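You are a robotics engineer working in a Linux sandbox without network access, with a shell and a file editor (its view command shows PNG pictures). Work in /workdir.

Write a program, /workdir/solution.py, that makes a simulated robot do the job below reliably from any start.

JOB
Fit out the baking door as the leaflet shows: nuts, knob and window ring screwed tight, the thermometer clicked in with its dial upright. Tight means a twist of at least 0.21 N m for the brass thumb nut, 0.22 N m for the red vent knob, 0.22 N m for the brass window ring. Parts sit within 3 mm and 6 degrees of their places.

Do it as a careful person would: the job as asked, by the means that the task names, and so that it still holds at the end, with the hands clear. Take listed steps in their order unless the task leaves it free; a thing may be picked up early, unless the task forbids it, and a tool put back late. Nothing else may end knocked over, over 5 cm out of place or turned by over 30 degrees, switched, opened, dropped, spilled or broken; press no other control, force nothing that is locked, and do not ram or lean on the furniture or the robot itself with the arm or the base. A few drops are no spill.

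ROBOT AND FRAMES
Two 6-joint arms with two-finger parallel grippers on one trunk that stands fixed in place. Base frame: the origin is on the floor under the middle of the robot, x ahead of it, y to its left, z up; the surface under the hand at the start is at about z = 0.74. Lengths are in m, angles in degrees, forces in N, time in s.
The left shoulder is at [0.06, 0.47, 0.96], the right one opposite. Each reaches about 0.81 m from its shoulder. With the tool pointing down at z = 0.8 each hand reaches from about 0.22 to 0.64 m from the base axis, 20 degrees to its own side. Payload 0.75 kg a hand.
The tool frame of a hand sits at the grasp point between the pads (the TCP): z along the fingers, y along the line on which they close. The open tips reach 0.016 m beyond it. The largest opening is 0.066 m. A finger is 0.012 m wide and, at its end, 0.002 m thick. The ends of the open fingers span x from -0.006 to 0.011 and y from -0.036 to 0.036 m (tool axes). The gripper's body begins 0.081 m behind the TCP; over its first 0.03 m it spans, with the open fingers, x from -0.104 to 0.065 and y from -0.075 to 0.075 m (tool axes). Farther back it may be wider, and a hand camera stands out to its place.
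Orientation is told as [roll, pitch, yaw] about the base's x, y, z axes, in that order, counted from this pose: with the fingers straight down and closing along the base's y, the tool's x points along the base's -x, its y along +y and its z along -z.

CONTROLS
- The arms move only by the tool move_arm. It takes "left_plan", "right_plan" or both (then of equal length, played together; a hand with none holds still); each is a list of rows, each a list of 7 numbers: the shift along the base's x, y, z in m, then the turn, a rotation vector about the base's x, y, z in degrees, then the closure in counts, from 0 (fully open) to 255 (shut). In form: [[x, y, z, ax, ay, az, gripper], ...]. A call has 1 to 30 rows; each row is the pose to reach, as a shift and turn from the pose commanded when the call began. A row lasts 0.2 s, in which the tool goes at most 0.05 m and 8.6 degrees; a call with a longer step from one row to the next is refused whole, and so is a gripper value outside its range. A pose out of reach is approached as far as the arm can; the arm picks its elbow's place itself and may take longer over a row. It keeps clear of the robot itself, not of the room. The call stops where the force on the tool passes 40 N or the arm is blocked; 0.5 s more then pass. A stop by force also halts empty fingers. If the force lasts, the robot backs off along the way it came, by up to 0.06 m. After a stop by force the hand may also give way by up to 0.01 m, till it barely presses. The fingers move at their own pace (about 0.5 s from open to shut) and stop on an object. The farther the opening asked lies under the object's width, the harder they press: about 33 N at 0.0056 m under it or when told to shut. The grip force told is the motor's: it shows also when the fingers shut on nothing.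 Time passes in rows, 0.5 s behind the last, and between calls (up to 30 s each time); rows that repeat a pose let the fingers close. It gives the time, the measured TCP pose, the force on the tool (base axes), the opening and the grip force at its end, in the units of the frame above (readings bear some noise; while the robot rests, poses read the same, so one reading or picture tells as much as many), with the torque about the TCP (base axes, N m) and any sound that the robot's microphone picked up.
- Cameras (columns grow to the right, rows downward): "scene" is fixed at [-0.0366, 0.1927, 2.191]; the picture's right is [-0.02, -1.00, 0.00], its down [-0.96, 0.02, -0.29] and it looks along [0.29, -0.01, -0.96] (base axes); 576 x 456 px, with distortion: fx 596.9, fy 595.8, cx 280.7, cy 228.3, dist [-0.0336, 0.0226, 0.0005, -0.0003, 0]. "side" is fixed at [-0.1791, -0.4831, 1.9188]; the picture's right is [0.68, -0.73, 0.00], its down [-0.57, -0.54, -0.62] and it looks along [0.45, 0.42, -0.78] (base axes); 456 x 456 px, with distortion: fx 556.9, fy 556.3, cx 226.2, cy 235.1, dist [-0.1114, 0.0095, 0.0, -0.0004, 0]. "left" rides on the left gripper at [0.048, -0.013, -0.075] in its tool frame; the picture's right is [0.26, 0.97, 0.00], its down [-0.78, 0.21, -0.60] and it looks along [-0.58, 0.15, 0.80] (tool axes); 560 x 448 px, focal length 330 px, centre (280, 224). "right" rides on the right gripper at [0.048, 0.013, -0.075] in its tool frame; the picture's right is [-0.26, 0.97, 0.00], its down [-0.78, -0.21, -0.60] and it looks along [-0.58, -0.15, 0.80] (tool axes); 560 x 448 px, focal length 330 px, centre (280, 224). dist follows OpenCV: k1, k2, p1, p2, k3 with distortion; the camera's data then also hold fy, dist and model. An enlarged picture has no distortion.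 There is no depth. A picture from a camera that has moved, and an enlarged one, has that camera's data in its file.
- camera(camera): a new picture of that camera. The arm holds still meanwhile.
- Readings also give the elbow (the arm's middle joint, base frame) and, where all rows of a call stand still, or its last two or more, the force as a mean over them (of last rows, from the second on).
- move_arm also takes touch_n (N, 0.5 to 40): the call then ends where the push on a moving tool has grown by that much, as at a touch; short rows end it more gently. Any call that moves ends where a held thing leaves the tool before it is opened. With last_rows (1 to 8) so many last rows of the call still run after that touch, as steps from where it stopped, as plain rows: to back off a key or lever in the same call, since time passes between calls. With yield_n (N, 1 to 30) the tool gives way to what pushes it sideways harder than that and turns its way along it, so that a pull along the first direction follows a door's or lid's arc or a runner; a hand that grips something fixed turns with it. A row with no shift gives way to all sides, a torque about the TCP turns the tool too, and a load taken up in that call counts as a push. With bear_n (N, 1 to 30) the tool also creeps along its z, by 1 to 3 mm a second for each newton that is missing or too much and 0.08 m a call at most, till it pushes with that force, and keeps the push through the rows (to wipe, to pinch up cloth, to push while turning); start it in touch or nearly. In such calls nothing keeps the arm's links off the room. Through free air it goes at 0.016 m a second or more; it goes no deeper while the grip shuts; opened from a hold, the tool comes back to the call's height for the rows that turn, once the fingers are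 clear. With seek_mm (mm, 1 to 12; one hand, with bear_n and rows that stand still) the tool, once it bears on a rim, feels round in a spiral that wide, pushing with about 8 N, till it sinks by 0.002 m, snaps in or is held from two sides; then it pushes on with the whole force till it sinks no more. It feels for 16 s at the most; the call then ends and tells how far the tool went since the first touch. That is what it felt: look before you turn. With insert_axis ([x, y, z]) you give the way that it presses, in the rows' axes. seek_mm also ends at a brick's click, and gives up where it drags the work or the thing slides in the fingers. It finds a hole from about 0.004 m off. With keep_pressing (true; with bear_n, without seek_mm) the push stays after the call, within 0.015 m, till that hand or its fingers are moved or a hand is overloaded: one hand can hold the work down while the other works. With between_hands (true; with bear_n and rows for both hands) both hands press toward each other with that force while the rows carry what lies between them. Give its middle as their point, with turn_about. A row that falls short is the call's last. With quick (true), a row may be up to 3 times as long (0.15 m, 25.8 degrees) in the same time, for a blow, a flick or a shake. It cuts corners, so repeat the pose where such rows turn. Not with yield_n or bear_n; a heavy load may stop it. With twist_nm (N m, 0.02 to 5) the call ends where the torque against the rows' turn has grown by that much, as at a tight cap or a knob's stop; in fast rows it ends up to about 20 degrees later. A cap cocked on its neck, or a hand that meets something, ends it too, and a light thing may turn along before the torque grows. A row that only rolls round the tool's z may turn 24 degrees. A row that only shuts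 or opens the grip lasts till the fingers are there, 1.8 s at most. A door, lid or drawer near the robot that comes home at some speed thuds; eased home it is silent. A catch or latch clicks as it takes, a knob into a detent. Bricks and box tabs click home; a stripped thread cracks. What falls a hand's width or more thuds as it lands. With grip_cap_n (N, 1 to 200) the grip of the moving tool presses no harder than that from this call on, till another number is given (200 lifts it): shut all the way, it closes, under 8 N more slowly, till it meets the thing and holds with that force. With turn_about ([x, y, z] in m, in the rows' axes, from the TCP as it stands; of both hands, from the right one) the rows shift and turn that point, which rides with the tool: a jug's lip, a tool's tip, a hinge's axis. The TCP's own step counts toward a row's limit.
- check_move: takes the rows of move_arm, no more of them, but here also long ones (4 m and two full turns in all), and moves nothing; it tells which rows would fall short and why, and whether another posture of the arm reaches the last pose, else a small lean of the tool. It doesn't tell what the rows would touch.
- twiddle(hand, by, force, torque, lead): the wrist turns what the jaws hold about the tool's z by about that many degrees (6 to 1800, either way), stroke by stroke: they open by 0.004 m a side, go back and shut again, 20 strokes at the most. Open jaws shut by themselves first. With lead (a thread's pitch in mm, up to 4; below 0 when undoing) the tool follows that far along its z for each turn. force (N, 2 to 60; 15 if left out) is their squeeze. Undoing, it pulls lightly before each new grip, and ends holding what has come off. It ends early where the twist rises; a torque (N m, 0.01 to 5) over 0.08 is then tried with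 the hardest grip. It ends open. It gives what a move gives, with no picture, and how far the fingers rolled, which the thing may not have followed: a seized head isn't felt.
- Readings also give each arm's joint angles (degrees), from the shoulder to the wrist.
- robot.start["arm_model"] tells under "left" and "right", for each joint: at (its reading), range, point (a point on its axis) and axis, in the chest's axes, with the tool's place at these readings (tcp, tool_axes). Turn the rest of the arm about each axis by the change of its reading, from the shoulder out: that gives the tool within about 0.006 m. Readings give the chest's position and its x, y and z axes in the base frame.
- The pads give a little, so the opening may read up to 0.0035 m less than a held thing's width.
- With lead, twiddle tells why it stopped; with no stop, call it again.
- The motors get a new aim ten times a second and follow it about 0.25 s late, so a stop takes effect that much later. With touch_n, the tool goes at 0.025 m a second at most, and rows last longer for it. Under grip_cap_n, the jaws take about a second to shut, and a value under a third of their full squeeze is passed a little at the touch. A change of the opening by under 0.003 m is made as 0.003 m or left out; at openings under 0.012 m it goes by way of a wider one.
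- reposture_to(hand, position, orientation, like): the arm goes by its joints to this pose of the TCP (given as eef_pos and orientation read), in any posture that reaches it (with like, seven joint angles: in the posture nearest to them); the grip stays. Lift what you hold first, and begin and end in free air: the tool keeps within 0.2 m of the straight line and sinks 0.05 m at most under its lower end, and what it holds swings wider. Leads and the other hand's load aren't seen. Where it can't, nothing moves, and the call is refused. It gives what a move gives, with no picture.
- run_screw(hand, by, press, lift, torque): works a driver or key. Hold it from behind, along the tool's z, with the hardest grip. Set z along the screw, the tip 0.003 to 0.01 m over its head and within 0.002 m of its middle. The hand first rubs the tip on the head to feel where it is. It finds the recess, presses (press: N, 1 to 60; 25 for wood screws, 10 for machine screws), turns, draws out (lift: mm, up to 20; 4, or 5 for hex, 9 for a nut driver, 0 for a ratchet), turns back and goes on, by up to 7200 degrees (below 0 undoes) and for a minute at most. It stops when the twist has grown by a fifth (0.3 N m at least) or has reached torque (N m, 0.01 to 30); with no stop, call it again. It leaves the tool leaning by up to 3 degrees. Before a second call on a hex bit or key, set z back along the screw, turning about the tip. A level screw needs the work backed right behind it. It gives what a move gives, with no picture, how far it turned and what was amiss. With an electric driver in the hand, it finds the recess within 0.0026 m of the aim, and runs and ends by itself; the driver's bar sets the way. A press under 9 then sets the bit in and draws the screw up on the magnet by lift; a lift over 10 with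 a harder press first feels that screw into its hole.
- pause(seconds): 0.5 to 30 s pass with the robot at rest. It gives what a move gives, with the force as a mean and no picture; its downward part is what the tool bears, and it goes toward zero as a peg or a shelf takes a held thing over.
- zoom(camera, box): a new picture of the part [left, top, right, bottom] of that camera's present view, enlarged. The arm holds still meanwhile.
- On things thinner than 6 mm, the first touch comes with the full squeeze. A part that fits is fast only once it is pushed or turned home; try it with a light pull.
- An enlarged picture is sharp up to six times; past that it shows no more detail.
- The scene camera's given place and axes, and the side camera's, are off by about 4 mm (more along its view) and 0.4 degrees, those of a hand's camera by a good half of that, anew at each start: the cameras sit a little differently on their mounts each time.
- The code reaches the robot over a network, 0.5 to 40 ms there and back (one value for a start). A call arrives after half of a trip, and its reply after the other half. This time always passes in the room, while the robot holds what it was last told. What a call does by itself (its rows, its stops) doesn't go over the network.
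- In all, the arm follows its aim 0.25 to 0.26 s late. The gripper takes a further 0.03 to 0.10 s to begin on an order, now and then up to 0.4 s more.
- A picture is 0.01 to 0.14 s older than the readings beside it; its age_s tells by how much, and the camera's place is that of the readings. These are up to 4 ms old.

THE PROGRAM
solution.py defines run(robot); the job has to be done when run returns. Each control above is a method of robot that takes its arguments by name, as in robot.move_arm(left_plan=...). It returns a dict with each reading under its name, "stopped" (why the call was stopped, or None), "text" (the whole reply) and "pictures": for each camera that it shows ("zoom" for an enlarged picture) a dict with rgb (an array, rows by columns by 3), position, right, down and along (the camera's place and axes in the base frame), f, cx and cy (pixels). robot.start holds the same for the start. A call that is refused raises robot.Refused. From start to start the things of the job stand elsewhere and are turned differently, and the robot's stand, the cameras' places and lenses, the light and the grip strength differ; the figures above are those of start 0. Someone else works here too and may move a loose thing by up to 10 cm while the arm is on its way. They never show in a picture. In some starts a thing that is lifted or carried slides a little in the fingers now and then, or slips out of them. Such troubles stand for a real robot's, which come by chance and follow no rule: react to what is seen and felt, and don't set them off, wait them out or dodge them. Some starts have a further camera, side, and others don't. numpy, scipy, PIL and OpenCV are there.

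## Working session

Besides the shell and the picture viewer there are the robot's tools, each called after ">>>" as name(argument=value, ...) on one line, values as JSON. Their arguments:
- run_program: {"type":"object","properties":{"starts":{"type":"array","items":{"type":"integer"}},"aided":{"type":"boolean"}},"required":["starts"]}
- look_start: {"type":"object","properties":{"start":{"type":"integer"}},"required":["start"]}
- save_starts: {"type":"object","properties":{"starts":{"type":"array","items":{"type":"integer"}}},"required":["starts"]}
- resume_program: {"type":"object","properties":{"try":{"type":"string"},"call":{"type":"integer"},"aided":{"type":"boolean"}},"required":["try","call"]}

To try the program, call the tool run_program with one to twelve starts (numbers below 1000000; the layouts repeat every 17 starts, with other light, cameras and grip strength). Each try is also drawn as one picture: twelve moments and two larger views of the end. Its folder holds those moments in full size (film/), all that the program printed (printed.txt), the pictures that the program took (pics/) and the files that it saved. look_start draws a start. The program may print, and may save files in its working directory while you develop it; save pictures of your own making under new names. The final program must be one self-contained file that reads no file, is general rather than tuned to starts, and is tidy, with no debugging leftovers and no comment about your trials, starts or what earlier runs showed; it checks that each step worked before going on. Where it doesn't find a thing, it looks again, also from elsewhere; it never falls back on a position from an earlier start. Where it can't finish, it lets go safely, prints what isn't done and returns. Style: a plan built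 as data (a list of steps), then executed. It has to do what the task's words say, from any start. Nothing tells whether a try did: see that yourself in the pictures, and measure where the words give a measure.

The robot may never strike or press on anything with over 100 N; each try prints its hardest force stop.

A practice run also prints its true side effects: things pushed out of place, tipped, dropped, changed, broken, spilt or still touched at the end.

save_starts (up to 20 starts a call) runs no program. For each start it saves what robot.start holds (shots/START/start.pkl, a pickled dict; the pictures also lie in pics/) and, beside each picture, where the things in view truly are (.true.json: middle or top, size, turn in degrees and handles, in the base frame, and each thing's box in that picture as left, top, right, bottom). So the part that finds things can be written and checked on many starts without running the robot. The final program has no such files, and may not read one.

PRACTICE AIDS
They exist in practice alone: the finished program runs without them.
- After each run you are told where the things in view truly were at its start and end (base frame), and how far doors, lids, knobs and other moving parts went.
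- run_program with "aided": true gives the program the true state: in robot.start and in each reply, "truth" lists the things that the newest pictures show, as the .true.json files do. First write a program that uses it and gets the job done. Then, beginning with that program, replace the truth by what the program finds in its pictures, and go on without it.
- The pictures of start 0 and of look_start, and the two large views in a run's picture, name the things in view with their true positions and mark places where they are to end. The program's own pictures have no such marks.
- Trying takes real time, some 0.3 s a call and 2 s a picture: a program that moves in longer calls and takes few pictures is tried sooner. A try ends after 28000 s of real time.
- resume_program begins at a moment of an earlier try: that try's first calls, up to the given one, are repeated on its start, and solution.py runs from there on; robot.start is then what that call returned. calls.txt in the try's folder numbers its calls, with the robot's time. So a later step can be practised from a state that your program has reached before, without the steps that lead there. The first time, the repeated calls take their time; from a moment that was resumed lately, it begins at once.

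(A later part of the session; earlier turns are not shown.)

>>> run_program(starts=[68,70,82,73], aided=true)

```text
start 68: the program ran to its end; ended at 529 s after 266 calls; force stops 0; side effects: none; picture: runs/018_start68/film.png
truly, at the start (base frame, m): long ceramic spacer middle [0.608, 0.334, 0.758], turned 108.0 degrees; long ceramic spacer middle [0.339, 0.422, 0.758], turned -89.0 degrees; wooden handle bar middle [0.468, 0.562, 0.751], turned -90.0 degrees; steel vent disc middle [0.297, -0.085, 0.749], turned -71.0 degrees; short brass collar middle [0.409, -0.129, 0.748], turned -66.0 degrees; round sight glass middle [0.608, 0.2, 0.746], turned 107.0 degrees; stepped ceramic bush middle [0.367, -0.202, 0.754], turned -124.0 degrees; brass thumb nut middle [0.274, 0.436, 0.748], turned 132.0 degrees; brass thumb nut middle [0.563, 0.534, 0.748], turned 62.0 degrees; red vent knob middle [0.586, -0.221, 0.75], turned 122.0 degrees; brass window ring middle [0.438, -0.053, 0.752], turned 103.0 degrees; oven thermometer middle [0.332, 0.56, 0.756], turned 158.0 degrees; baking door middle [0.395, 0.19, 0.791], turned -90.0 degrees
truly, at the end (base frame, m): long ceramic spacer middle [0.608, 0.334, 0.758], turned 108.0 degrees; long ceramic spacer middle [0.339, 0.422, 0.758], turned -89.0 degrees; wooden handle bar middle [0.468, 0.562, 0.751], turned -90.0 degrees; steel vent disc middle [0.297, -0.085, 0.749], turned -71.0 degrees; short brass collar middle [0.409, -0.129, 0.748], turned -66.0 degrees; round sight glass middle [0.608, 0.2, 0.746], turned 107.0 degrees; stepped ceramic bush middle [0.367, -0.202, 0.754], turned -124.0 degrees; brass thumb nut middle [0.274, 0.436, 0.748], turned 132.0 degrees; brass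 thumb nut middle [0.38, 0.265, 0.845], turned 3.0 degrees; red vent knob middle [0.31, 0.233, 0.783], turned 87.0 degrees; brass window ring middle [0.438, -0.053, 0.752], turned 103.0 degrees; oven thermometer middle [0.332, 0.56, 0.756], turned 158.0 degrees; red sealing ring middle [0.35, -0.88, 0.755], turned -90.0 degrees
266 calls 1500 s []

start 70: the program ran to its end; ended at 697 s after 336 calls; force stops 0; side effects: none; picture: runs/018_start70/film.png
truly, at the start (base frame, m): long ceramic spacer middle [0.238, 0.305, 0.758], turned -58.0 degrees; long ceramic spacer middle [0.272, 0.477, 0.758], turned 20.0 degrees; wooden handle bar middle [0.532, 0.283, 0.751], turned 13.0 degrees; steel vent disc middle [0.326, -0.281, 0.749], turned 71.0 degrees; short brass collar middle [0.474, -0.384, 0.748], turned 152.0 degrees; round sight glass middle [0.579, -0.417, 0.746], turned 169.0 degrees; stepped ceramic bush middle [0.367, -0.414, 0.754], turned 152.0 degrees; brass thumb nut middle [0.419, 0.485, 0.748], turned 54.0 degrees; brass thumb nut middle [0.374, 0.294, 0.748], turned 63.0 degrees; red vent knob middle [0.616, -0.114, 0.75], turned 154.0 degrees; brass window ring middle [0.455, -0.218, 0.752], turned 83.0 degrees; oven thermometer middle [0.453, 0.382, 0.767], turned -139.0 degrees; baking door middle [0.395, 0.04, 0.791], turned -90.0 degrees
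truly, at the end (base frame, m): long ceramic spacer middle [0.239, 0.303, 0.752], turned 90.0 degrees; long ceramic spacer middle [0.38, 0.115, 0.79], turned -29.0 degrees; wooden handle bar middle [0.532, 0.283, 0.751], turned 13.0 degrees; steel vent disc middle [0.326, -0.281, 0.749], turned 71.0 degrees; short brass collar middle [0.295, 0.04, 0.78], turned 47.0 degrees; round sight glass middle [0.579, -0.417, 0.746], turned 169.0 degrees; stepped ceramic bush middle [0.367, -0.414, 0.754], turned 152.0 degrees; brass thumb nut middle [0.419, 0.485, 0.748], turned 54.0 degrees; brass thumb nut middle [0.374, 0.294, 0.748], turned 63.0 degrees; red vent knob middle [0.616, -0.114, 0.75], turned 154.0 degrees; brass window ring middle [0.475, -0.025, 0.793], turned 116.0 degrees; oven thermometer middle [0.453, 0.382, 0.767], turned -139.0 degrees
336 calls 2102 s []

start 82: the program ran to its end; ended at 450 s after 213 calls; force stops 0; side effects: none; picture: runs/018_start82/film.png
truly, at the start (base frame, m): long ceramic spacer middle [0.278, 0.382, 0.758], turned 81.0 degrees; long ceramic spacer middle [0.423, 0.642, 0.758], turned -66.0 degrees; wooden handle bar middle [0.583, 0.405, 0.751], turned -11.0 degrees; steel vent disc middle [0.349, -0.122, 0.749], turned -83.0 degrees; short brass collar middle [0.482, -0.092, 0.748], turned 63.0 degrees; round sight glass middle [0.626, -0.248, 0.746], turned 134.0 degrees; stepped ceramic bush middle [0.46, -0.349, 0.754], turned -40.0 degrees; brass thumb nut middle [0.401, 0.372, 0.748], turned -158.0 degrees; brass thumb nut middle [0.419, 0.44, 0.748], turned -164.0 degrees; red vent knob middle [0.471, -0.217, 0.75], turned 116.0 degrees; brass window ring middle [0.588, -0.105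, 0.752], turned -79.0 degrees; oven thermometer middle [0.34, 0.45, 0.767], turned 99.0 degrees; baking door middle [0.445, 0.14, 0.791], turned -90.0 degrees
truly, at the end (base frame, m): long ceramic spacer middle [0.278, 0.382, 0.758], turned 81.0 degrees; long ceramic spacer middle [0.423, 0.642, 0.758], turned -66.0 degrees; wooden handle bar middle [0.583, 0.405, 0.751], turned -11.0 degrees; steel vent disc middle [0.349, -0.122, 0.749], turned -83.0 degrees; short brass collar middle [0.482, -0.092, 0.748], turned 63.0 degrees; round sight glass middle [0.626, -0.248, 0.746], turned 134.0 degrees; stepped ceramic bush middle [0.525, 0.205, 0.774], turned -48.0 degrees; brass thumb nut middle [0.401, 0.372, 0.748], turned -158.0 degrees; brass thumb nut middle [0.419, 0.44, 0.748], turned -164.0 degrees; red vent knob middle [0.471, -0.217, 0.75], turned 116.0 degrees; brass window ring middle [0.588, -0.105, 0.752], turned -79.0 degrees; oven thermometer middle [0.344, 0.448, 0.767], turned 8.0 degrees; baking door middle [0.445, 0.14, 0.791], turned -90.0 degrees; red sealing ring middle [0.4, -0.93, 0.755], turned -90.0 degrees
(share * way)) for share in shares])
    ~~~~~~~~~~^^^^^^^^^^^^^^^^^^^^^^^^^^^^^^^^^^^^^^^^^^^^^^^^^^^^^^^^^^^^^^^^^^^^^^^^^^
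  File "solution.py", line 795, in drive
    self.send(aims, **options)
    ~~~~~~~~~^^^^^^^^^^^^^^^^^
  File "solution.py", line 775, in send
    self.follow(poses, **options)
    ~~~~~~~~~~~^^^^^^^^^^^^^^^^^^
  File "solution.py", line 765, in follow
    raise Trouble(f"the {self.side} arm {reply['stopped'] or 'fell short'}")
<run_path>.Trouble: the left arm fell short

213 calls 1296 s ['flip thermometer: the left arm fell short', 'flip thermometer: the left arm fell short', 'flip thermometer: the left arm fell short']

start 73: the program ran to its end; ended at 1038 s after 374 calls; force stops 0; side effects: none; picture: runs/018_start73/film.png
truly, at the start (base frame, m): long ceramic spacer middle [0.578, 0.36, 0.758], turned -153.0 degrees; long ceramic spacer middle [0.379, 0.36, 0.758], turned 69.0 degrees; wooden handle bar middle [0.484, 0.448, 0.751], turned 84.0 degrees; steel vent disc middle [0.277, -0.38, 0.749], turned 85.0 degrees; short brass collar middle [0.534, -0.159, 0.748], turned 113.0 degrees; round sight glass middle [0.585, -0.191, 0.746], turned 171.0 degrees; stepped ceramic bush middle [0.344, -0.249, 0.754], turned -3.0 degrees; brass thumb nut middle [0.25, 0.497, 0.748], turned -144.0 degrees; brass thumb nut middle [0.561, 0.471, 0.748], turned 7.0 degrees; red vent knob middle [0.272, -0.204, 0.75], turned -17.0 degrees; brass window ring middle [0.595, -0.329, 0.752], turned 63.0 degrees; oven thermometer middle [0.395, 0.623, 0.767], turned 89.0 degrees; baking door middle [0.395, 0.09, 0.791], turned -90.0 degrees; leaflet middle [0.773, 0.033, 0.873], turned -91.0 degrees
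truly, at the end (base frame, m): long ceramic spacer middle [0.578, 0.36, 0.758], turned -153.0 degrees; long ceramic spacer middle [0.379, 0.36, 0.758], turned 69.0 degrees; wooden handle bar middle [0.484, 0.448, 0.751], turned 84.0 degrees; steel vent disc middle [0.277, -0.38, 0.749], turned 85.0 degrees; short brass collar middle [0.534, -0.159, 0.748], turned 113.0 degrees; round sight glass middle [0.475, 0.025, 0.79], turned -142.0 degrees; stepped ceramic bush middle [0.475, 0.155, 0.774], turned 52.0 degrees; brass thumb nut middle [0.25, 0.497, 0.748], turned -144.0 degrees; brass thumb nut middle [0.561, 0.471, 0.748], turned 7.0 degrees; red vent knob middle [0.272, -0.204, 0.75], turned -17.0 degrees; brass window ring middle [0.558, -0.288, 0.765], turned 51.0 degrees; oven thermometer middle [0.395, 0.623, 0.767], turned 89.0 degrees; leaflet middle [0.773, 0.033, 0.873], turned -91.0 degrees; baking door middle [0.395, 0.09, 0.791], turned -90.0 degrees
374 calls 3016 s ['fit window ring: the fingers did not close on the window ring', 'fit window ring: the fingers did not close on the window ring', 'CAP in fit window ring']
```

```bash
cd /workdir; ls; wc -l src/*; ls runs | tail -20; cat dev/t3.py; cat dev/hooks.py
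```

```text
dev
pics
plans
runs
shots
solution.py
src
start0
  120 src/00_head.py
   70 src/10_chain.py
  245 src/20_view.py
  161 src/30_shapes.py
   68 src/35_kinds.py
  257 src/40_arm.py
  161 src/50_scan.py
  238 src/60_room.py
  264 src/70_hands.py
  385 src/80_job.py
   79 src/90_plan.py
 2048 total
016_start64
016_start65
016_start66
016_start71
017_start68
017_start69
017_start70
017_start72
017_start75
017_start77
017_start78
017_start79
017_start80
017_start82
017_start83
017_start88
018_start68
018_start70
018_start73
018_start82
CAP = 3000
BARS = [[0.468, 0.562], [0.293, 0.626], [0.532, 0.283], [0.491, 0.537], [0.56, 0.434], [0.484, 0.448], [0.361, 0.311], [0.602, 0.335], [0.63, 0.454], [0.635, 0.438], [0.615, 0.454], [0.652, 0.467], [0.466, 0.419], [0.484, 0.374], [0.583, 0.405], [0.491, 0.48], [0.593, 0.426]]
def _lay(job, fitting, tilt):
    kind = fitting.kind; part = job.parts(kind)[0]
    if abs(part.pose.tilt - tilt) < 30: return
    for _ in range(6):
        r = Router(job.arms, job.room(part), kind); home = np.r_[part.centre[:2], DOOR.level(job.door, part.centre)]
        places = [home] + [p.p for p in r.rests(Pose(), job.door)][:0]
        for place in job.door.apply(Router.RESTS[[3, 4, 8, 9]]):
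            if job.room(part).intrusion(place + ring_of(0.05, 0.001), 2) < 0 and job.room(part).intrusion(place + ring_of(0.02, 0.001), 2) < 0: places.append(place)
        ways = []
        for place in places:
            if part.pose.tilt < 20:
                for yaw in range(0, 360, 45):
                    w = r.leg(part.pose, kind.resting(place, yaw, 90))
                    if w[0] < np.inf: ways.append((w[0] + (r.leg(w[3], kind.resting(place, 0, 180))[0] if tilt == 180 else 0), *w[1:]))
            else: ways.append(r.leg(part.pose, kind.resting(place, 0, 180)))
        best = min(ways, key=lambda w: w[0], default=(np.inf,))
        if best[0] == np.inf: log('cannot lay', kind.name); return
        if job.take(best[1], best[2], part):
            job.put(best[3])
            if abs(part.pose.tilt - tilt) < 30: break
        else: part = min(job.parts(kind), key=lambda p: norm(p.centre - part.centre))
    job.survey()
def lay(job, fitting): _lay(job, fitting, 90)
def flip(job, fitting): _lay(job, fitting, 180)
def drop(job, fitting):
    kind = fitting.kind
    for _ in range(3):
        (cost, arm, grasp, *_), part = min([(Router(job.arms, job.room(p), kind).route(p.pose, fitting.seat, job.door), p) for p in job.parts(kind)], key=lambda r: r[0][0])
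        if job.take(arm, grasp, part):
            goal = within_reach(arm, aloft(arm.tool, job.load.points)); arm.glide(goal.raised(-0.03)); arm.open(grasp.opening); job.load = None
            job.recover(); job.mishaps = []; log('dropped', kind.name, _true(kind)); return
def plan_for(robot):
    bar = [t['centre'][:2] for t in robot.start['truth'] if 'bar' in t['name']][0]
    L = int(np.linalg.norm(np.array(BARS) - bar, axis=1).argmin()); log('layout', L)
    return PLAN[:3] + [s for how, f in TESTS[L] for s in ([(how, f)] if how else []) + [(Job.fit, f)]] + PLAN[-1:]
TESTS = {0: [(flip, LEFT_NUT), (flip, VENT_KNOB)], 2: [(flip, WINDOW_RING), (lay, LEFT_SPACER), (lay, VENT_COLLAR)],
         14: [(flip, SOCKET_BUSH), (flip, DIAL)], 5: [(drop, f) for f in (WINDOW_GLASS, SOCKET_BUSH, WINDOW_RING, DIAL, LEFT_NUT, VENT_KNOB)]}
import pickle as _pk, time as _time, traceback as _tb, sys as _sys
np.set_printoptions(precision=2, suppress=True, linewidth=220)
_OUT = open('dev.txt', 'w'); _REC = []; _RAW = []; _T = [0.0]; _N = [0]; _LAST = {}; _T0 = _time.time()
def log(*a):
    print('[%d %.0f]' % (_N[0], _T[0]), *a, file=_OUT, flush=True)
class Spy:
    def __init__(s, robot): s._r = robot; s.start = robot.start; s.Refused = robot.Refused
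    def __getattr__(s, name):
        f = getattr(s._r, name)
        def g(**k):
            if _time.time() - _T0 > CAP: raise TimeoutError('cap')
            r = f(**k); _N[0] += 1
            if r.get('time') is not None: _T[0] = r['time']
            if name not in ('camera', 'zoom'):
                _LAST['r'] = r; _RAW.append((_N[0], name, k, {a: b for a, b in r.items() if a not in ('pictures', 'text', 'truth', 'arm_model')}, r['text'] if 'stop' in r['text'] or 'short' in r['text'] else ''))
                head = r['text'].split('time:')[0].strip(); tail = [l for l in r['text'].split('chest axes')[-1].split('\n')[1:] if not l.startswith('stops so far')]
                if head or r.get('stopped') or tail: log('  TEXT', name, r.get('stopped'), '|', head, '|', tail)
            if r.get('truth'): _LAST['truth'] = r['truth']
            return r
        return g
def _wrap(owner, name, after, before=None):
    f = owner[name] if isinstance(owner, dict) else getattr(owner, name)
    def g(*a, **k):
        if before: before(*a, **k)
        r = f(*a, **k)
        if after: after(r, *a, **k)
        return r
    g.__name__ = name; g.__doc__ = f.__doc__
    if isinstance(owner, dict): owner[name] = g
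    else: setattr(owner, name, g)
def _keep(tag, view, **more):
    _REC.append(dict(tag=tag, n=_N[0], png=cv2.imencode('.jpg', view.rgb, [cv2.IMWRITE_JPEG_QUALITY, 97])[1].tobytes(), f=view.f, c=view.centre, p=view.pose.p, R=view.pose.R, free=np.packbits(view.free), **more))
NAMES = {'long ceramic spacer': SPACER, 'wooden handle bar': BAR, 'steel vent disc': DISC, 'short brass collar': COLLAR, 'round sight glass': GLASS,
         'stepped ceramic bush': BUSH, 'brass thumb nut': NUT, 'red vent knob': KNOB, 'brass window ring': RING, 'oven thermometer': THERMOMETER}
def _true(kind):
    T = _LAST.get('truth') or []; d = [t for t in T if 'door' in t['name']]
    if d: _LAST['door'] = d[0]
    d = _LAST.get('door')
    return [((np.array(t['centre']) - [*d['centre'][:2], TABLE]) * 1e3, t['yaw'], t['tilt']) for t in T if NAMES.get(t['name']) is kind] if d else []
def _kind(shape): return [k for k in KINDS if k.shape.hulls is shape.hulls][0]
_DEPTH = [0]
def _fit_log(tag, r, view, shape, g):
    pose, m = r; kind = _kind(shape)
    log(tag, _sys._getframe(3).f_code.co_name, kind.name, 'share %.2f n %d sc %.2f' % (m.share, m.count, m.scatter), 'd', pose.offset_from(g), 'tilt %.1f' % pose.tilt, 'T', _true(kind))
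    _keep(kind.name, view, how=_sys._getframe(3).f_code.co_name, pp=pose.p, pR=pose.R, gp=g.p, gR=g.R, px=m.pixels(m.rows[:, :3], m.x) if m.count else None, good=m.good if m.count else None)
_wrap(globals(), 'locate', lambda r, view, shape, guesses, *a, **k: _fit_log('locate', r, view, shape, guesses[len(guesses) // 2]))
_wrap(globals(), 'refine', lambda r, view, shape, g, *a, **k: _fit_log('refine', r, view, shape, g) if _sys._getframe(2).f_code.co_name == 'sight_held' else None)
_sd = Arm.sight_door
def _sight_door(self, *a, **k):
    t = self.tool; r = _sd(self, *a, **k); log('door', self.side, r, self.tool.offset_from(t)); return r
Arm.sight_door = _sight_door
def _F(a): return np.array(_LAST['r'][a.side + '_ft_force'])
_wrap(Arm, 'glide', lambda r, self, goal, *a, **k: log('  glide', self.side[0], 'z %.1f' % (goal.p[2] * 1e3), 'miss', goal.offset_from(self.tool), 'w %.1f' % (self.width * 1e3)))
_wrap(Arm, 'settle', lambda r, self, goal, tip, w: log('  settle', self.miss(goal, tip) * 1e3, goal.offset_from(self.tool)[3:], 'q', self.q.round(0)))
_P = {}
def _b(self, *a, **k): _P['t'] = self.tool
_wrap(Arm, 'slide', lambda r, self, way: log('  slide', way * 1e3, 'went', self.tool.offset_from(_P['t']), 'F', _F(self)), _b)
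_wrap(Arm, 'press', lambda r, self, tip, n, **k: log('  press', n, 'went', self.tool.offset_from(_P['t']), 'tip z %.1f' % (self.tool.apply(tip)[2] * 1e3), 'F', _F(self)), _b)
_wrap(Arm, 'open', lambda r, self, o: log('  open %.0f' % (o * 1e3), 'w %.1f' % (self.width * 1e3), _LAST['r'][self.side + '_grip_force'], 'went', self.tool.offset_from(_P['t'])), _b)
_wrap(Arm, 'swing', lambda r, self, *st: log('  swing', self.side[0], len(st), 'q', self.q.round(0), 'miss', self.chain.tool(st[-1]).offset_from(self.tool)))
_wrap(globals(), 'lower', lambda r, arm, home, tip, *a: log('lowered %.1f' % (r * 1e3), 'miss', arm.miss(home, tip) * 1e3, home.offset_from(arm.tool)[3:]))
_wrap(globals(), 'needle_heading', lambda r, *a: log('needle', r))
_wrap(globals(), 'turning_grasp', lambda r, *a: log('turning', r[0].side, r[1].yaw, r[1].lean, r[2]))
_wrap(globals(), 'pressing_grasp', lambda r, *a: log('pressing', r[0].side, r[1].yaw, r[1].lean))
_wrap(Arm, 'sight_fingers', lambda r, s, v: log('fingers', r, len(v), s.errors))
_wrap(Strokes, 'twist_by', lambda r, s, turn, n=0: log('  twist_by %.0f' % turn, n, 'at %.1f' % s.angle, 'sum %.0f' % s.turned, 'twist', r if r is None else round(r, 3), 'raw %.2f' % s.arm.twist, 'lead %.2f' % s.arm.lead[5], 'off', s.offset * 1e3, 'F', _F(s.arm), 'w %.1f' % (s.arm.width * 1e3), 'z %.1f' % (s.part.pose.p[2] * 1e3)))
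_wrap(Strokes, 'grip_at', lambda r, s, a: log('  grip_at %.0f' % a, 'off', s.offset * 1e3, s.tool(a).offset_from(s.arm.tool)[3:]))
_wrap(Strokes, 'turn', None, lambda s, t: log('  turn %.1f' % t))
_wrap(Strokes, 'tighten', lambda r, s, *a: log('tightened %.0f' % s.turned, a))
_wrap(Job, 'look_again', None, lambda s, p: log('look_again', p.kind.name, p.pose.p * 1e3, round(p.pose.tilt)))
_wrap(Job, 'survey', lambda r, job: log('survey', job.door.p, job.door.yaw, [(p.kind.name, (p.pose.p * 1e3).round(), round(p.pose.tilt)) for p in job.loose + job.holders]))
_wrap(Job, 'search', None, lambda s, k: log('search', k.name))
_wrap(globals(), 'close_up', lambda r, *a: _keep('close_up', r))
_nh = needle_heading
def needle_heading(view, pose):
    _keep('needle', view, pp=pose.p, pR=pose.R); return _nh(view, pose)
_wrap(Job, 'take', None, lambda s, arm, g, part: log('take', part.kind.name, arm.side, g.yaw, g.lean, g.roll, part.pose.p * 1e3, 'tilt %.0f' % part.pose.tilt))
_wrap(Job, 'put', None, lambda s, t, *a, **k: log('put', s.door.local(t.p) * 1e3, 'yaw %.0f tilt %.0f' % (t.yaw, t.tilt)))
_wrap(Job, 'sight_seated', lambda r, s, arm, f: log('seated', f.name, r is not None, '%.1f' % (s.heights[f] * 1e3)))
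_wrap(globals(), 'overview', lambda r, *a: _keep('overview', r))
def dump():
    _pk.dump(_REC, open('rec.pkl', 'wb')); _pk.dump(_RAW, open('raw.pkl', 'wb'))
def run(robot):
    robot = Spy(robot); job = Job(robot); fails = []
    try:
        for step in plan_for(robot):
            action, *args = step; name = describe(step)
            for attempt in range(ATTEMPTS):
                log('=====', name, attempt, 'real %.0f' % (_time.time() - _T0))
                try:
                    if attempt: job.recover()
                    action(job, *args)
                    break
                except (Trouble, robot.Refused) as e:
                    log('TROUBLE', e, [f.name for f in _tb.extract_tb(e.__traceback__) if f.name != 'g'][1:]); fails.append(name + ': ' + str(e)[:50])
                    if attempt == 2 and CAP < 9000: job.recover(); break
                    if attempt == 1 and action.__name__ == 'screw': job.recover(); break
            else:
                if action.__name__ in ('screw', 'click', 'turn_upright') or CAP < 9000: job.recover(); continue
                break
            dump()
    except TimeoutError: fails.append('CAP in ' + name)
    except Exception: log(_tb.format_exc()); print(_tb.format_exc()[-500:])
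    dump(); print(_N[0], 'calls', '%.0f s' % (_time.time() - _T0), fails)
```

```bash
cd /workdir; cat src/80_job.py src/90_plan.py
```

```text
# ---------------------------------------------------------------------------------- the job

STAND = [rectangle(-200, 190, -800, 800, 830)] + [ring_of(0.11, 0.93) + [0.06, y, 0] for y in (0.47, -0.47)]
NEEDLE_UPRIGHT = 121.5


@dataclass(eq=False)
class Fitting:
    """Where a part belongs on the door.

    The heights are in mm above its seat: at entry it meets its guide, and it rests no higher than
    rest until it is screwed or clicked home. Seated, it is hidden up to sunk. Its thread is about
    turn degrees long, and it is screwed on till the wrist reads this twist (N m), which leaves a
    margin over the twist that the job asks for.
    """
    name: str
    kind: Kind
    seat: Pose
    entry: float
    rest: float = 2.5
    sunk: float = 0
    turn: float = 0
    twist: float = 0


@dataclass
class Load:
    """A part in a hand: its pose in the tool frame, and the pose from which it was taken."""
    arm: Arm
    grasp: Grasp
    part: Part
    hold: Pose
    origin: Pose

    @property
    def points(self):
        return self.hold.apply(np.vstack(self.part.kind.shape.hulls))


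class Job:
    """What is known of the bench, and the actions that the plan is made of.

    It keeps how high each fitted part is above its seat and how far it has been screwed on, the parts
    that were not where they had been seen, and the poses of the hands at which something went wrong.
    """

    def __init__(self, robot):
        self.robot = robot
        self.arms = [Arm(robot, side) for side in ("left", "right")]
        self.door, self.load = None, None
        self.leaflet, self.holders, self.loose = [], [], []
        self.heights, self.turned = {}, {}
        self.mistaken, self.mishaps = [], []

    def seated(self, fitting):
        return Part(fitting.kind, (self.door @ fitting.seat).raised(self.heights[fitting]))

    def fitted_hulls(self, but=None):
        return [hull for fitting in self.heights if fitting is not but for hull in self.seated(fitting).hulls]

    def room(self, but=None):
        """The room as it is, without this loose part or fitting."""
        hulls = STAND + self.leaflet + [holder.pose.p + HOLDER_PLATE for holder in self.holders]
        hulls += [hull for part in self.holders + self.loose if part is not but for hull in part.hulls]
        hulls += self.fitted_hulls(but) + [self.door.apply(hull) for hull in DOOR.hulls if self.door]
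        return Room(hulls, self.mishaps)

    def clear_for(self, arm=None):
        for other in self.arms:
            if other is not arm:
                park(other, self.room())

    def nearest_arm(self, place):
        return min(self.arms, key=lambda arm: norm(place - arm.shoulder))

    # -- seeing

    def survey(self):
        """Find the door and the loose parts with the fixed camera."""
        self.clear_for()
        survey = Survey(overview(self.robot))
        door = survey.find_door()
        if self.door is None or np.abs(door.apply(DOOR.rim) - self.door.apply(DOOR.rim)).max() > 1.2 * MM:
            self.door = door
        self.ignore_door(survey)
        self.leaflet = self.leaflet or survey.find_leaflet()
        survey.ignore(self.leaflet)
        self.holders = self.holders or survey.find_parts(HOLDERS, door)
        fitted = [fitting.kind for fitting in self.heights]
        self.loose = []
        self.add_loose(survey, [kind for kind in KINDS for _ in range(kind.count - fitted.count(kind))])

    def ignore_door(self, survey):
        survey.ignore([self.door.apply(DOOR.rim)], ["any", "iron"])
        survey.ignore([self.door.apply(hull) for hull in DOOR.hulls[1:]] + self.fitted_hulls())

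    def plausible(self, part):
        """False for what is only a holder's plate, or has been looked for there in vain."""
        on_plate = any((np.abs(part.centre - holder.pose.p)[:2] < HOLDER_PLATE[2, :2] + 2 * MM).all()
                       for holder in self.holders)
        missed = any(other.kind is part.kind and norm(other.centre - part.centre) < 8 * MM
                     and abs(other.pose.tilt - part.pose.tilt) < 15 for other in self.mistaken)
        return not missed and (part.kind is THERMOMETER or not on_plate)

    def add_loose(self, survey, kinds):
        for part in survey.find_parts(kinds, self.door, self.plausible):
            if part.kind is THERMOMETER and part.pose.tilt < 20:
                others = [holder for holder in self.holders if holder.kind is not HOLDERS[0]]
                self.holders = others + [Part(HOLDERS[0], part.pose)]
                part.pose = part.pose.raised(6 * MM)
            self.loose.append(part)

    def parts(self, kind):
        return [part for part in self.loose if part.kind is kind]

    def search(self, kind):
        """Look with the hand cameras for such a part: where it was last seen, then all over the bench."""
        places = [part.centre[:2] for part in self.mistaken if part.kind is kind][-1:]
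        places += [(x, side * y) for side in (1, -1) for x in (0.32, 0.62) for y in (0.1, 0.33, 0.58)]
        for x, y in places:
            middle = np.array([x, y, TABLE])
            arm = self.nearest_arm(middle)
            self.clear_for(arm)
            if any(look_from(arm, self.room(), middle, 0, lean, 0.36) for lean in (-15, 0, 15)):
                survey = Survey(close_up(arm, middle))
                self.ignore_door(survey)
                survey.ignore(self.leaflet + [hull for part in self.loose for hull in part.hulls])
                self.add_loose(survey, [kind])
                if self.parts(kind):
                    return
        self.mistaken = []
        raise Trouble(f"no {kind.name} is to be seen")

    def look_again(self, part):
        self.mistaken.append(part)
        self.survey()

    def calibrate(self, side):
        arm = next(arm for arm in self.arms if arm.side == side)
        self.clear_for(arm)
        calibrate(arm, self.room(), self.door)

    def sight_door(self, arm):
        view = arm.look()
        for hull in self.fitted_hulls() + [hull for part in self.loose for hull in part.hulls]:
            view.cover(hull, 3)
        if arm.sight_door(view, self.door) is False:
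            raise Trouble("the door is not where it was")

    def look_at(self, arm, fitting, depth=0):
        """A close picture of a fitted part, which may have sunk by depth."""
        corners = np.vstack(self.seated(fitting).hulls)
        corners = corners[corners[:, 2] > corners[:, 2].min() + (fitting.sunk - 0.1) * MM]
        corners = np.vstack([corners, corners - depth * UP])
        return arm.look(np.vstack([corners + shift for shift in grid(8 * MM, 8 * MM, np.eye(3))]))

    def sight_seated(self, arm, fitting):
        """Measure how high a part sits on its guide; gives its pose, or None if it isn't made out."""
        part, shape = self.seated(fitting), fitting.kind.shape.sunk(fitting.sunk * MM)
        depth = max(self.heights[fitting] - 4 * MM, 0)
        rises = np.arange(-depth - 7 * MM, 7.1 * MM, 0.5 * MM)
        shifts = np.vstack([grid(2.1 * MM, 0.7 * MM, LEVEL) + rise * UP for rise in rises])
        turns = np.arange(-42, 43, 6) if fitting.kind is DISC else [0]
        guesses = [part.pose @ Pose(R=rot_z(turn)) for turn in turns]
        play = 1.5 if fitting.kind is THERMOMETER else 0.5
        view = self.look_at(arm, fitting, depth)
        pose, match = locate(view, shape, guesses, shifts, 0.8 * MM, [play, play, 3, play, play, 3])
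        if not convincing(match):
            return None
        self.heights[fitting] += (pose.p - part.pose.p)[2]
        return pose

    def views_of(self, arm, place):
        """Leave the hand camera where it is, then point it at the place from other sides."""
        yield
        for yaw in (0, 65, -65):
            if look_from(arm, self.room(), place, yaw, 5, 0.25):
                yield

    def misfits(self, arm, fitting, highest):
        """None as soon as the part is seen rightly turned and no higher than highest (mm); else the poses seen."""
        poses, period = [], fitting.kind.period
        for _ in self.views_of(arm, self.seated(fitting).centre):
            self.sight_door(arm)
            if pose := self.sight_seated(arm, fitting):
                askew = period and abs(wrap(pose.yaw - self.seated(fitting).pose.yaw, period)) > 3.5
                if self.heights[fitting] < highest * MM and not askew:
                    return None
                poses.append(pose)
        return poses

    # -- carrying

    def take(self, arm, grasp, part):
        """Take hold of a loose part; gives False if it is not as planned for."""
        room = self.room(part)
        self.clear_for(arm)
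        hover(arm, room, grasp.tool(part.pose), HOVER)
        if not sight_loose(arm, part, 16 * MM):
            if not any(sight_loose(arm, part, 36 * MM) for _ in self.views_of(arm, part.centre)):
                self.look_again(part)
                return False
        tool = grasp.tool(part.pose)
        crowding = room.crowding(tool, grasp.opening)
        if arm.chain.leeway(tool) < 0 or crowding == np.inf:
            return False
        if norm(arm.miss(tool)[:2]) > 0.02 or norm(tool.offset_from(arm.tool)[3:]) > 15:
            hover(arm, room, tool, HOVER)
        grasp = replace(grasp, narrow=crowding >= Room.CRAMPED)
        straddle(arm, grasp, part)
        pinch(arm, grasp)
        hold = arm.tool.inverse() @ part.pose
        self.load = Load(arm, grasp, part, hold.shifted(hold.apply(part.kind.pinch * MM * UP) * [0, -1, 0]), part.pose)
        return True

    def put(self, target, entry=0, rest=2.5 * MM, on_door=False):
        """Set the load down at the target, by way of a guide that begins at entry; gives how high it stopped."""
        load, arm, kind = self.load, self.load.arm, self.load.part.kind
        hover(arm, self.room(load.part), (target @ load.hold.inverse()).raised(entry), 0.02, load.points)
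        for _ in range(4):
            if not holding(arm, load.grasp):
                raise Trouble(f"the {kind.name} has slipped")
            load.hold = sight_held(arm, kind, load.hold) or load.hold
            load.part.pose = arm.tool @ load.hold
            if on_door:
                self.sight_door(arm)
            home, tip = target @ load.hold.inverse(), load.hold.p
            arm.settle(home.raised(entry + 4 * MM), tip, 0.45 * MM if entry else 2 * MM)
            height = lower(arm, home, tip, entry, rest)
            if height < max(rest, entry - 16 * MM) or not entry:
                load.part.pose, self.load = target, None
                let_go(arm, load.grasp.opening)
                return height
            arm.relax()
            arm.glide(home.raised(entry + 0.015), 0.01)
        raise Trouble(f"the {kind.name} does not go in")

    def fetch(self, fitting, part=None):
        """Carry this part, or the handiest, to its seat, by way of a resting place where one grasp won't do."""
        kind = fitting.kind
        for _ in range(10):
            if not self.parts(kind):
                self.search(kind)
            routes = [(Router(self.arms, self.room(part), kind).route(part.pose, fitting.seat, self.door), part)
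                      for part in ([part] if part in self.loose else self.parts(kind))]
            (cost, *leg), part = min(routes, key=lambda route: route[0][0])
            if cost == np.inf:
                self.look_again(part)
                continue
            arm, grasp, target, last = leg
            if not self.take(arm, grasp, part):
                continue
            if last:
                self.heights[fitting] = self.put(target, fitting.entry * MM, fitting.rest * MM, on_door=True)
                self.loose.remove(part)
                return arm
            self.put(target)
        raise Trouble(f"no hand can bring the {kind.name} to its place")

    def approach(self, arm, grasp, fitting):
        """Get the hand ready above a seated part, and take a fresh look at both door and part."""
        self.clear_for(arm)
        hover(arm, self.room(), grasp.tool(self.seated(fitting).pose), 0.035)
        self.sight_door(arm)
        self.sight_seated(arm, fitting)

    def reach_for(self, fitting):
        """Get a hand ready to turn a seated part."""
        arm, grasp, span = turning_grasp(self.arms, self.room(fitting), fitting.kind, self.seated(fitting).pose)
        self.approach(arm, grasp, fitting)
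        return Strokes(arm, grasp, span, self.seated(fitting))

    # -- the plan's actions

    def fit(self, fitting):
        """Put a part in its place; take it up again where it is seen to sit too high."""
        part = None
        for _ in range(3):
            if fitting in self.heights:
                arm = self.nearest_arm(self.seated(fitting).centre)
                self.clear_for(arm)
                look_from(arm, self.room(), self.seated(fitting).centre, 0, 15, 0.25)
            else:
                arm = self.fetch(fitting, part)
            felt = self.heights[fitting]
            poses = self.misfits(arm, fitting, fitting.rest)
            if poses is None:
                return
            if len(poses) < 2 and felt < fitting.rest * MM:
                self.heights[fitting] = felt
                return
            if not poses:
                raise Trouble(f"the {fitting.name} cannot be made out in its place")
            del self.heights[fitting]
            part = Part(fitting.kind, poses[-1])
            self.loose.append(part)
        raise Trouble(f"the {fitting.name} does not sit in its place")

    def screw(self, fitting):
        """Screw a part down until it is tight; undo it where it gets tight before it is down."""
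        strokes = self.reach_for(fitting)
        straddle(strokes.arm, strokes.grasp, strokes.part)
        strokes.turned = self.turned.get(fitting, 0)
        try:
            strokes.tighten(fitting.twist, fitting.turn)
        finally:
            self.turned[fitting] = strokes.turned
        let_go(strokes.arm, strokes.grasp.opening)
        if strokes.turned < fitting.turn - 400 and self.misfits(strokes.arm, fitting, 4):
            strokes = self.reach_for(fitting)
            straddle(strokes.arm, strokes.grasp, strokes.part)
            strokes.turn(-360 - self.turned.pop(fitting))
            raise Trouble(f"the {fitting.name} went on askew")
        self.heights[fitting] = 0

    def dial_error(self, arm, fitting):
        """By how much the dial has to be turned clockwise to stand upright."""
        for _ in range(2):
            needle = needle_heading(self.look_at(arm, fitting), self.seated(fitting).pose)
            if needle is not None:
                return wrap(needle - NEEDLE_UPRIGHT - self.door.yaw)
        raise Trouble("the dial cannot be read")

    def turn_upright(self, fitting):
        """Turn the thermometer until its dial reads upright."""
        strokes = self.reach_for(fitting)
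        error = self.dial_error(strokes.arm, fitting)
        if abs(error) > 2:
            straddle(strokes.arm, strokes.grasp, strokes.part)
            for _ in range(4):
                if abs(error) > 1.5:
                    strokes.turn(error)
                    error = self.dial_error(strokes.arm, fitting)
            let_go(strokes.arm, strokes.grasp.opening)
        if abs(error) > 3.5:
            raise Trouble("the dial is not upright")

    def click(self, fitting):
        """Press on the dial with both fingertips, harder whenever it stops sinking, till it snaps in."""
        def snapped():
            return any("snap" in arm.heard for arm in self.arms)

        seat = self.door @ fitting.seat
        for hardest in (24, 30, 36):
            if snapped():
                break
            arm, grasp = pressing_grasp(self.arms, self.room(fitting), fitting.kind, (self.seated(fitting).pose, seat))
            self.approach(arm, grasp, fitting)
            tips, axes = MM * np.array([np.clip(3 + grasp.lean / 2, -1.5, 8), 0, 16.6]), grasp.tool(seat).R
            home = Pose(seat.apply(fitting.kind.shape.height * UP) - axes @ tips, axes)
            arm.opening, newtons = 0.034, 3
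            arm.settle(home.raised(self.heights[fitting] + 5 * MM), tips, MM)
            height = lower(arm, home, tips, 0, np.inf)
            while newtons < hardest and height > -6 * MM and not snapped():
                arm.press(tips, newtons)
                before, height = height, -arm.miss(home, tips)[2]
                newtons += 4 * (height > before - 1.5 * MM)
            self.heights[fitting] = max(height, 0)
            let_go(arm, arm.opening)
        if not snapped() and self.misfits(arm, fitting, 2.5) is not None:
            raise Trouble("the thermometer did not click in")
        self.heights[fitting] = 0

    def put_back(self):
        """Take the load back to where it came from, or failing that set it down where the hand is."""
        load = self.load
        try:
            self.put(load.origin, 44 * MM * (load.part.kind is THERMOMETER and load.origin.tilt < 20))
        except (Trouble, self.robot.Refused):
            if self.load and holding(load.arm, load.grasp):
                tool = load.arm.tool
                lower(load.arm, tool.raised(TABLE - tool.apply(load.points)[:, 2].min()), TCP, 0, np.inf)

    def recover(self):
        """Set down what is held, get the hands clear and look at the bench anew."""
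        self.mishaps += [arm.tool for arm in self.arms]
        if self.load and holding(self.load.arm, self.load.grasp):
            self.put_back()
        self.load = None
        for arm in sorted(self.arms, key=lambda arm: arm.opening):
            arm.astray = True
            let_go(arm, min(arm.width + 14 * MM, FULL_OPENING))
        self.survey()


# ---------------------------------------------------------------------------------- the leaflet

def seat(place, height=0, yaw=0):
    return Pose(place + height * MM * UP, rot_z(yaw))


WINDOW_GLASS = Fitting("sight glass", GLASS, seat(DOOR.WINDOW), entry=4, rest=2.7, sunk=4)
SOCKET_BUSH = Fitting("bush", BUSH, seat(DOOR.SOCKET, -16), entry=16, sunk=16)
WINDOW_RING = Fitting("window ring", RING, seat(DOOR.WINDOW, -8), entry=16, rest=10, turn=1060, twist=0.42)
DIAL = Fitting("thermometer", THERMOMETER, seat(DOOR.SOCKET, -32), entry=44, rest=28, sunk=44)
LEFT_SPACER = Fitting("left spacer", SPACER, seat(DOOR.STUDS[0]), entry=71)
RIGHT_SPACER = Fitting("right spacer", SPACER, seat(DOOR.STUDS[1]), entry=71)
HANDLE = Fitting("handle bar", BAR, seat(DOOR.STUDS.mean(0), 36, 90), entry=13 + 22)
LEFT_NUT = Fitting("left thumb nut", NUT, seat(DOOR.STUDS[0], 58), entry=13, rest=10.5, turn=2160, twist=0.32)
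RIGHT_NUT = Fitting("right thumb nut", NUT, seat(DOOR.STUDS[1], 58), entry=13, rest=10.5, turn=2160, twist=0.32)
VENT_DISC = Fitting("vent disc", DISC, seat(DOOR.VENT), entry=47)
VENT_COLLAR = Fitting("collar", COLLAR, seat(DOOR.VENT, 18), entry=29)
VENT_KNOB = Fitting("vent knob", KNOB, seat(DOOR.VENT, 34), entry=13, rest=10.5, turn=2160, twist=0.35)

PLAN = [
    (Job.survey,),
    (Job.calibrate, "left"),
    (Job.calibrate, "right"),
    (Job.fit, WINDOW_GLASS),
    (Job.fit, SOCKET_BUSH),
    (Job.fit, WINDOW_RING),
    (Job.screw, WINDOW_RING),
    (Job.survey,),
    (Job.fit, DIAL),
    (Job.turn_upright, DIAL),
    (Job.click, DIAL),
    (Job.turn_upright, DIAL),
    (Job.fit, LEFT_SPACER),
    (Job.fit, RIGHT_SPACER),
    (Job.fit, HANDLE),
    (Job.fit, LEFT_NUT),
    (Job.screw, LEFT_NUT),
    (Job.survey,),
    (Job.fit, RIGHT_NUT),
    (Job.screw, RIGHT_NUT),
    (Job.survey,),
    (Job.fit, VENT_DISC),
    (Job.fit, VENT_COLLAR),
    (Job.fit, VENT_KNOB),
    (Job.screw, VENT_KNOB),
    (Job.clear_for,),
]
ATTEMPTS = 6


def describe(step):
    action, *details = step
    return " ".join([action.__name__.replace("_", " ")] + [getattr(detail, "name", detail) for detail in details])


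def carry_out(job, step):
    """Do one step of the plan, tidying up and trying again where it goes wrong; gives whether it got done."""
    action, *details = step
    for attempt in range(ATTEMPTS):
        try:
            if attempt:
                job.recover()
            action(job, *details)
            return True
        except (Trouble, job.robot.Refused) as trouble:
            print(f"{describe(step)}: {trouble}")
    return False


def run(robot):
    job = Job(robot)
    for index, step in enumerate(PLAN):
        if not carry_out(job, step):
            carry_out(job, (Job.recover,))
            print("Not done:", "; ".join(describe(step) for step in PLAN[index:] if len(step) > 1))
            return
    print("The door is fitted out.")
```

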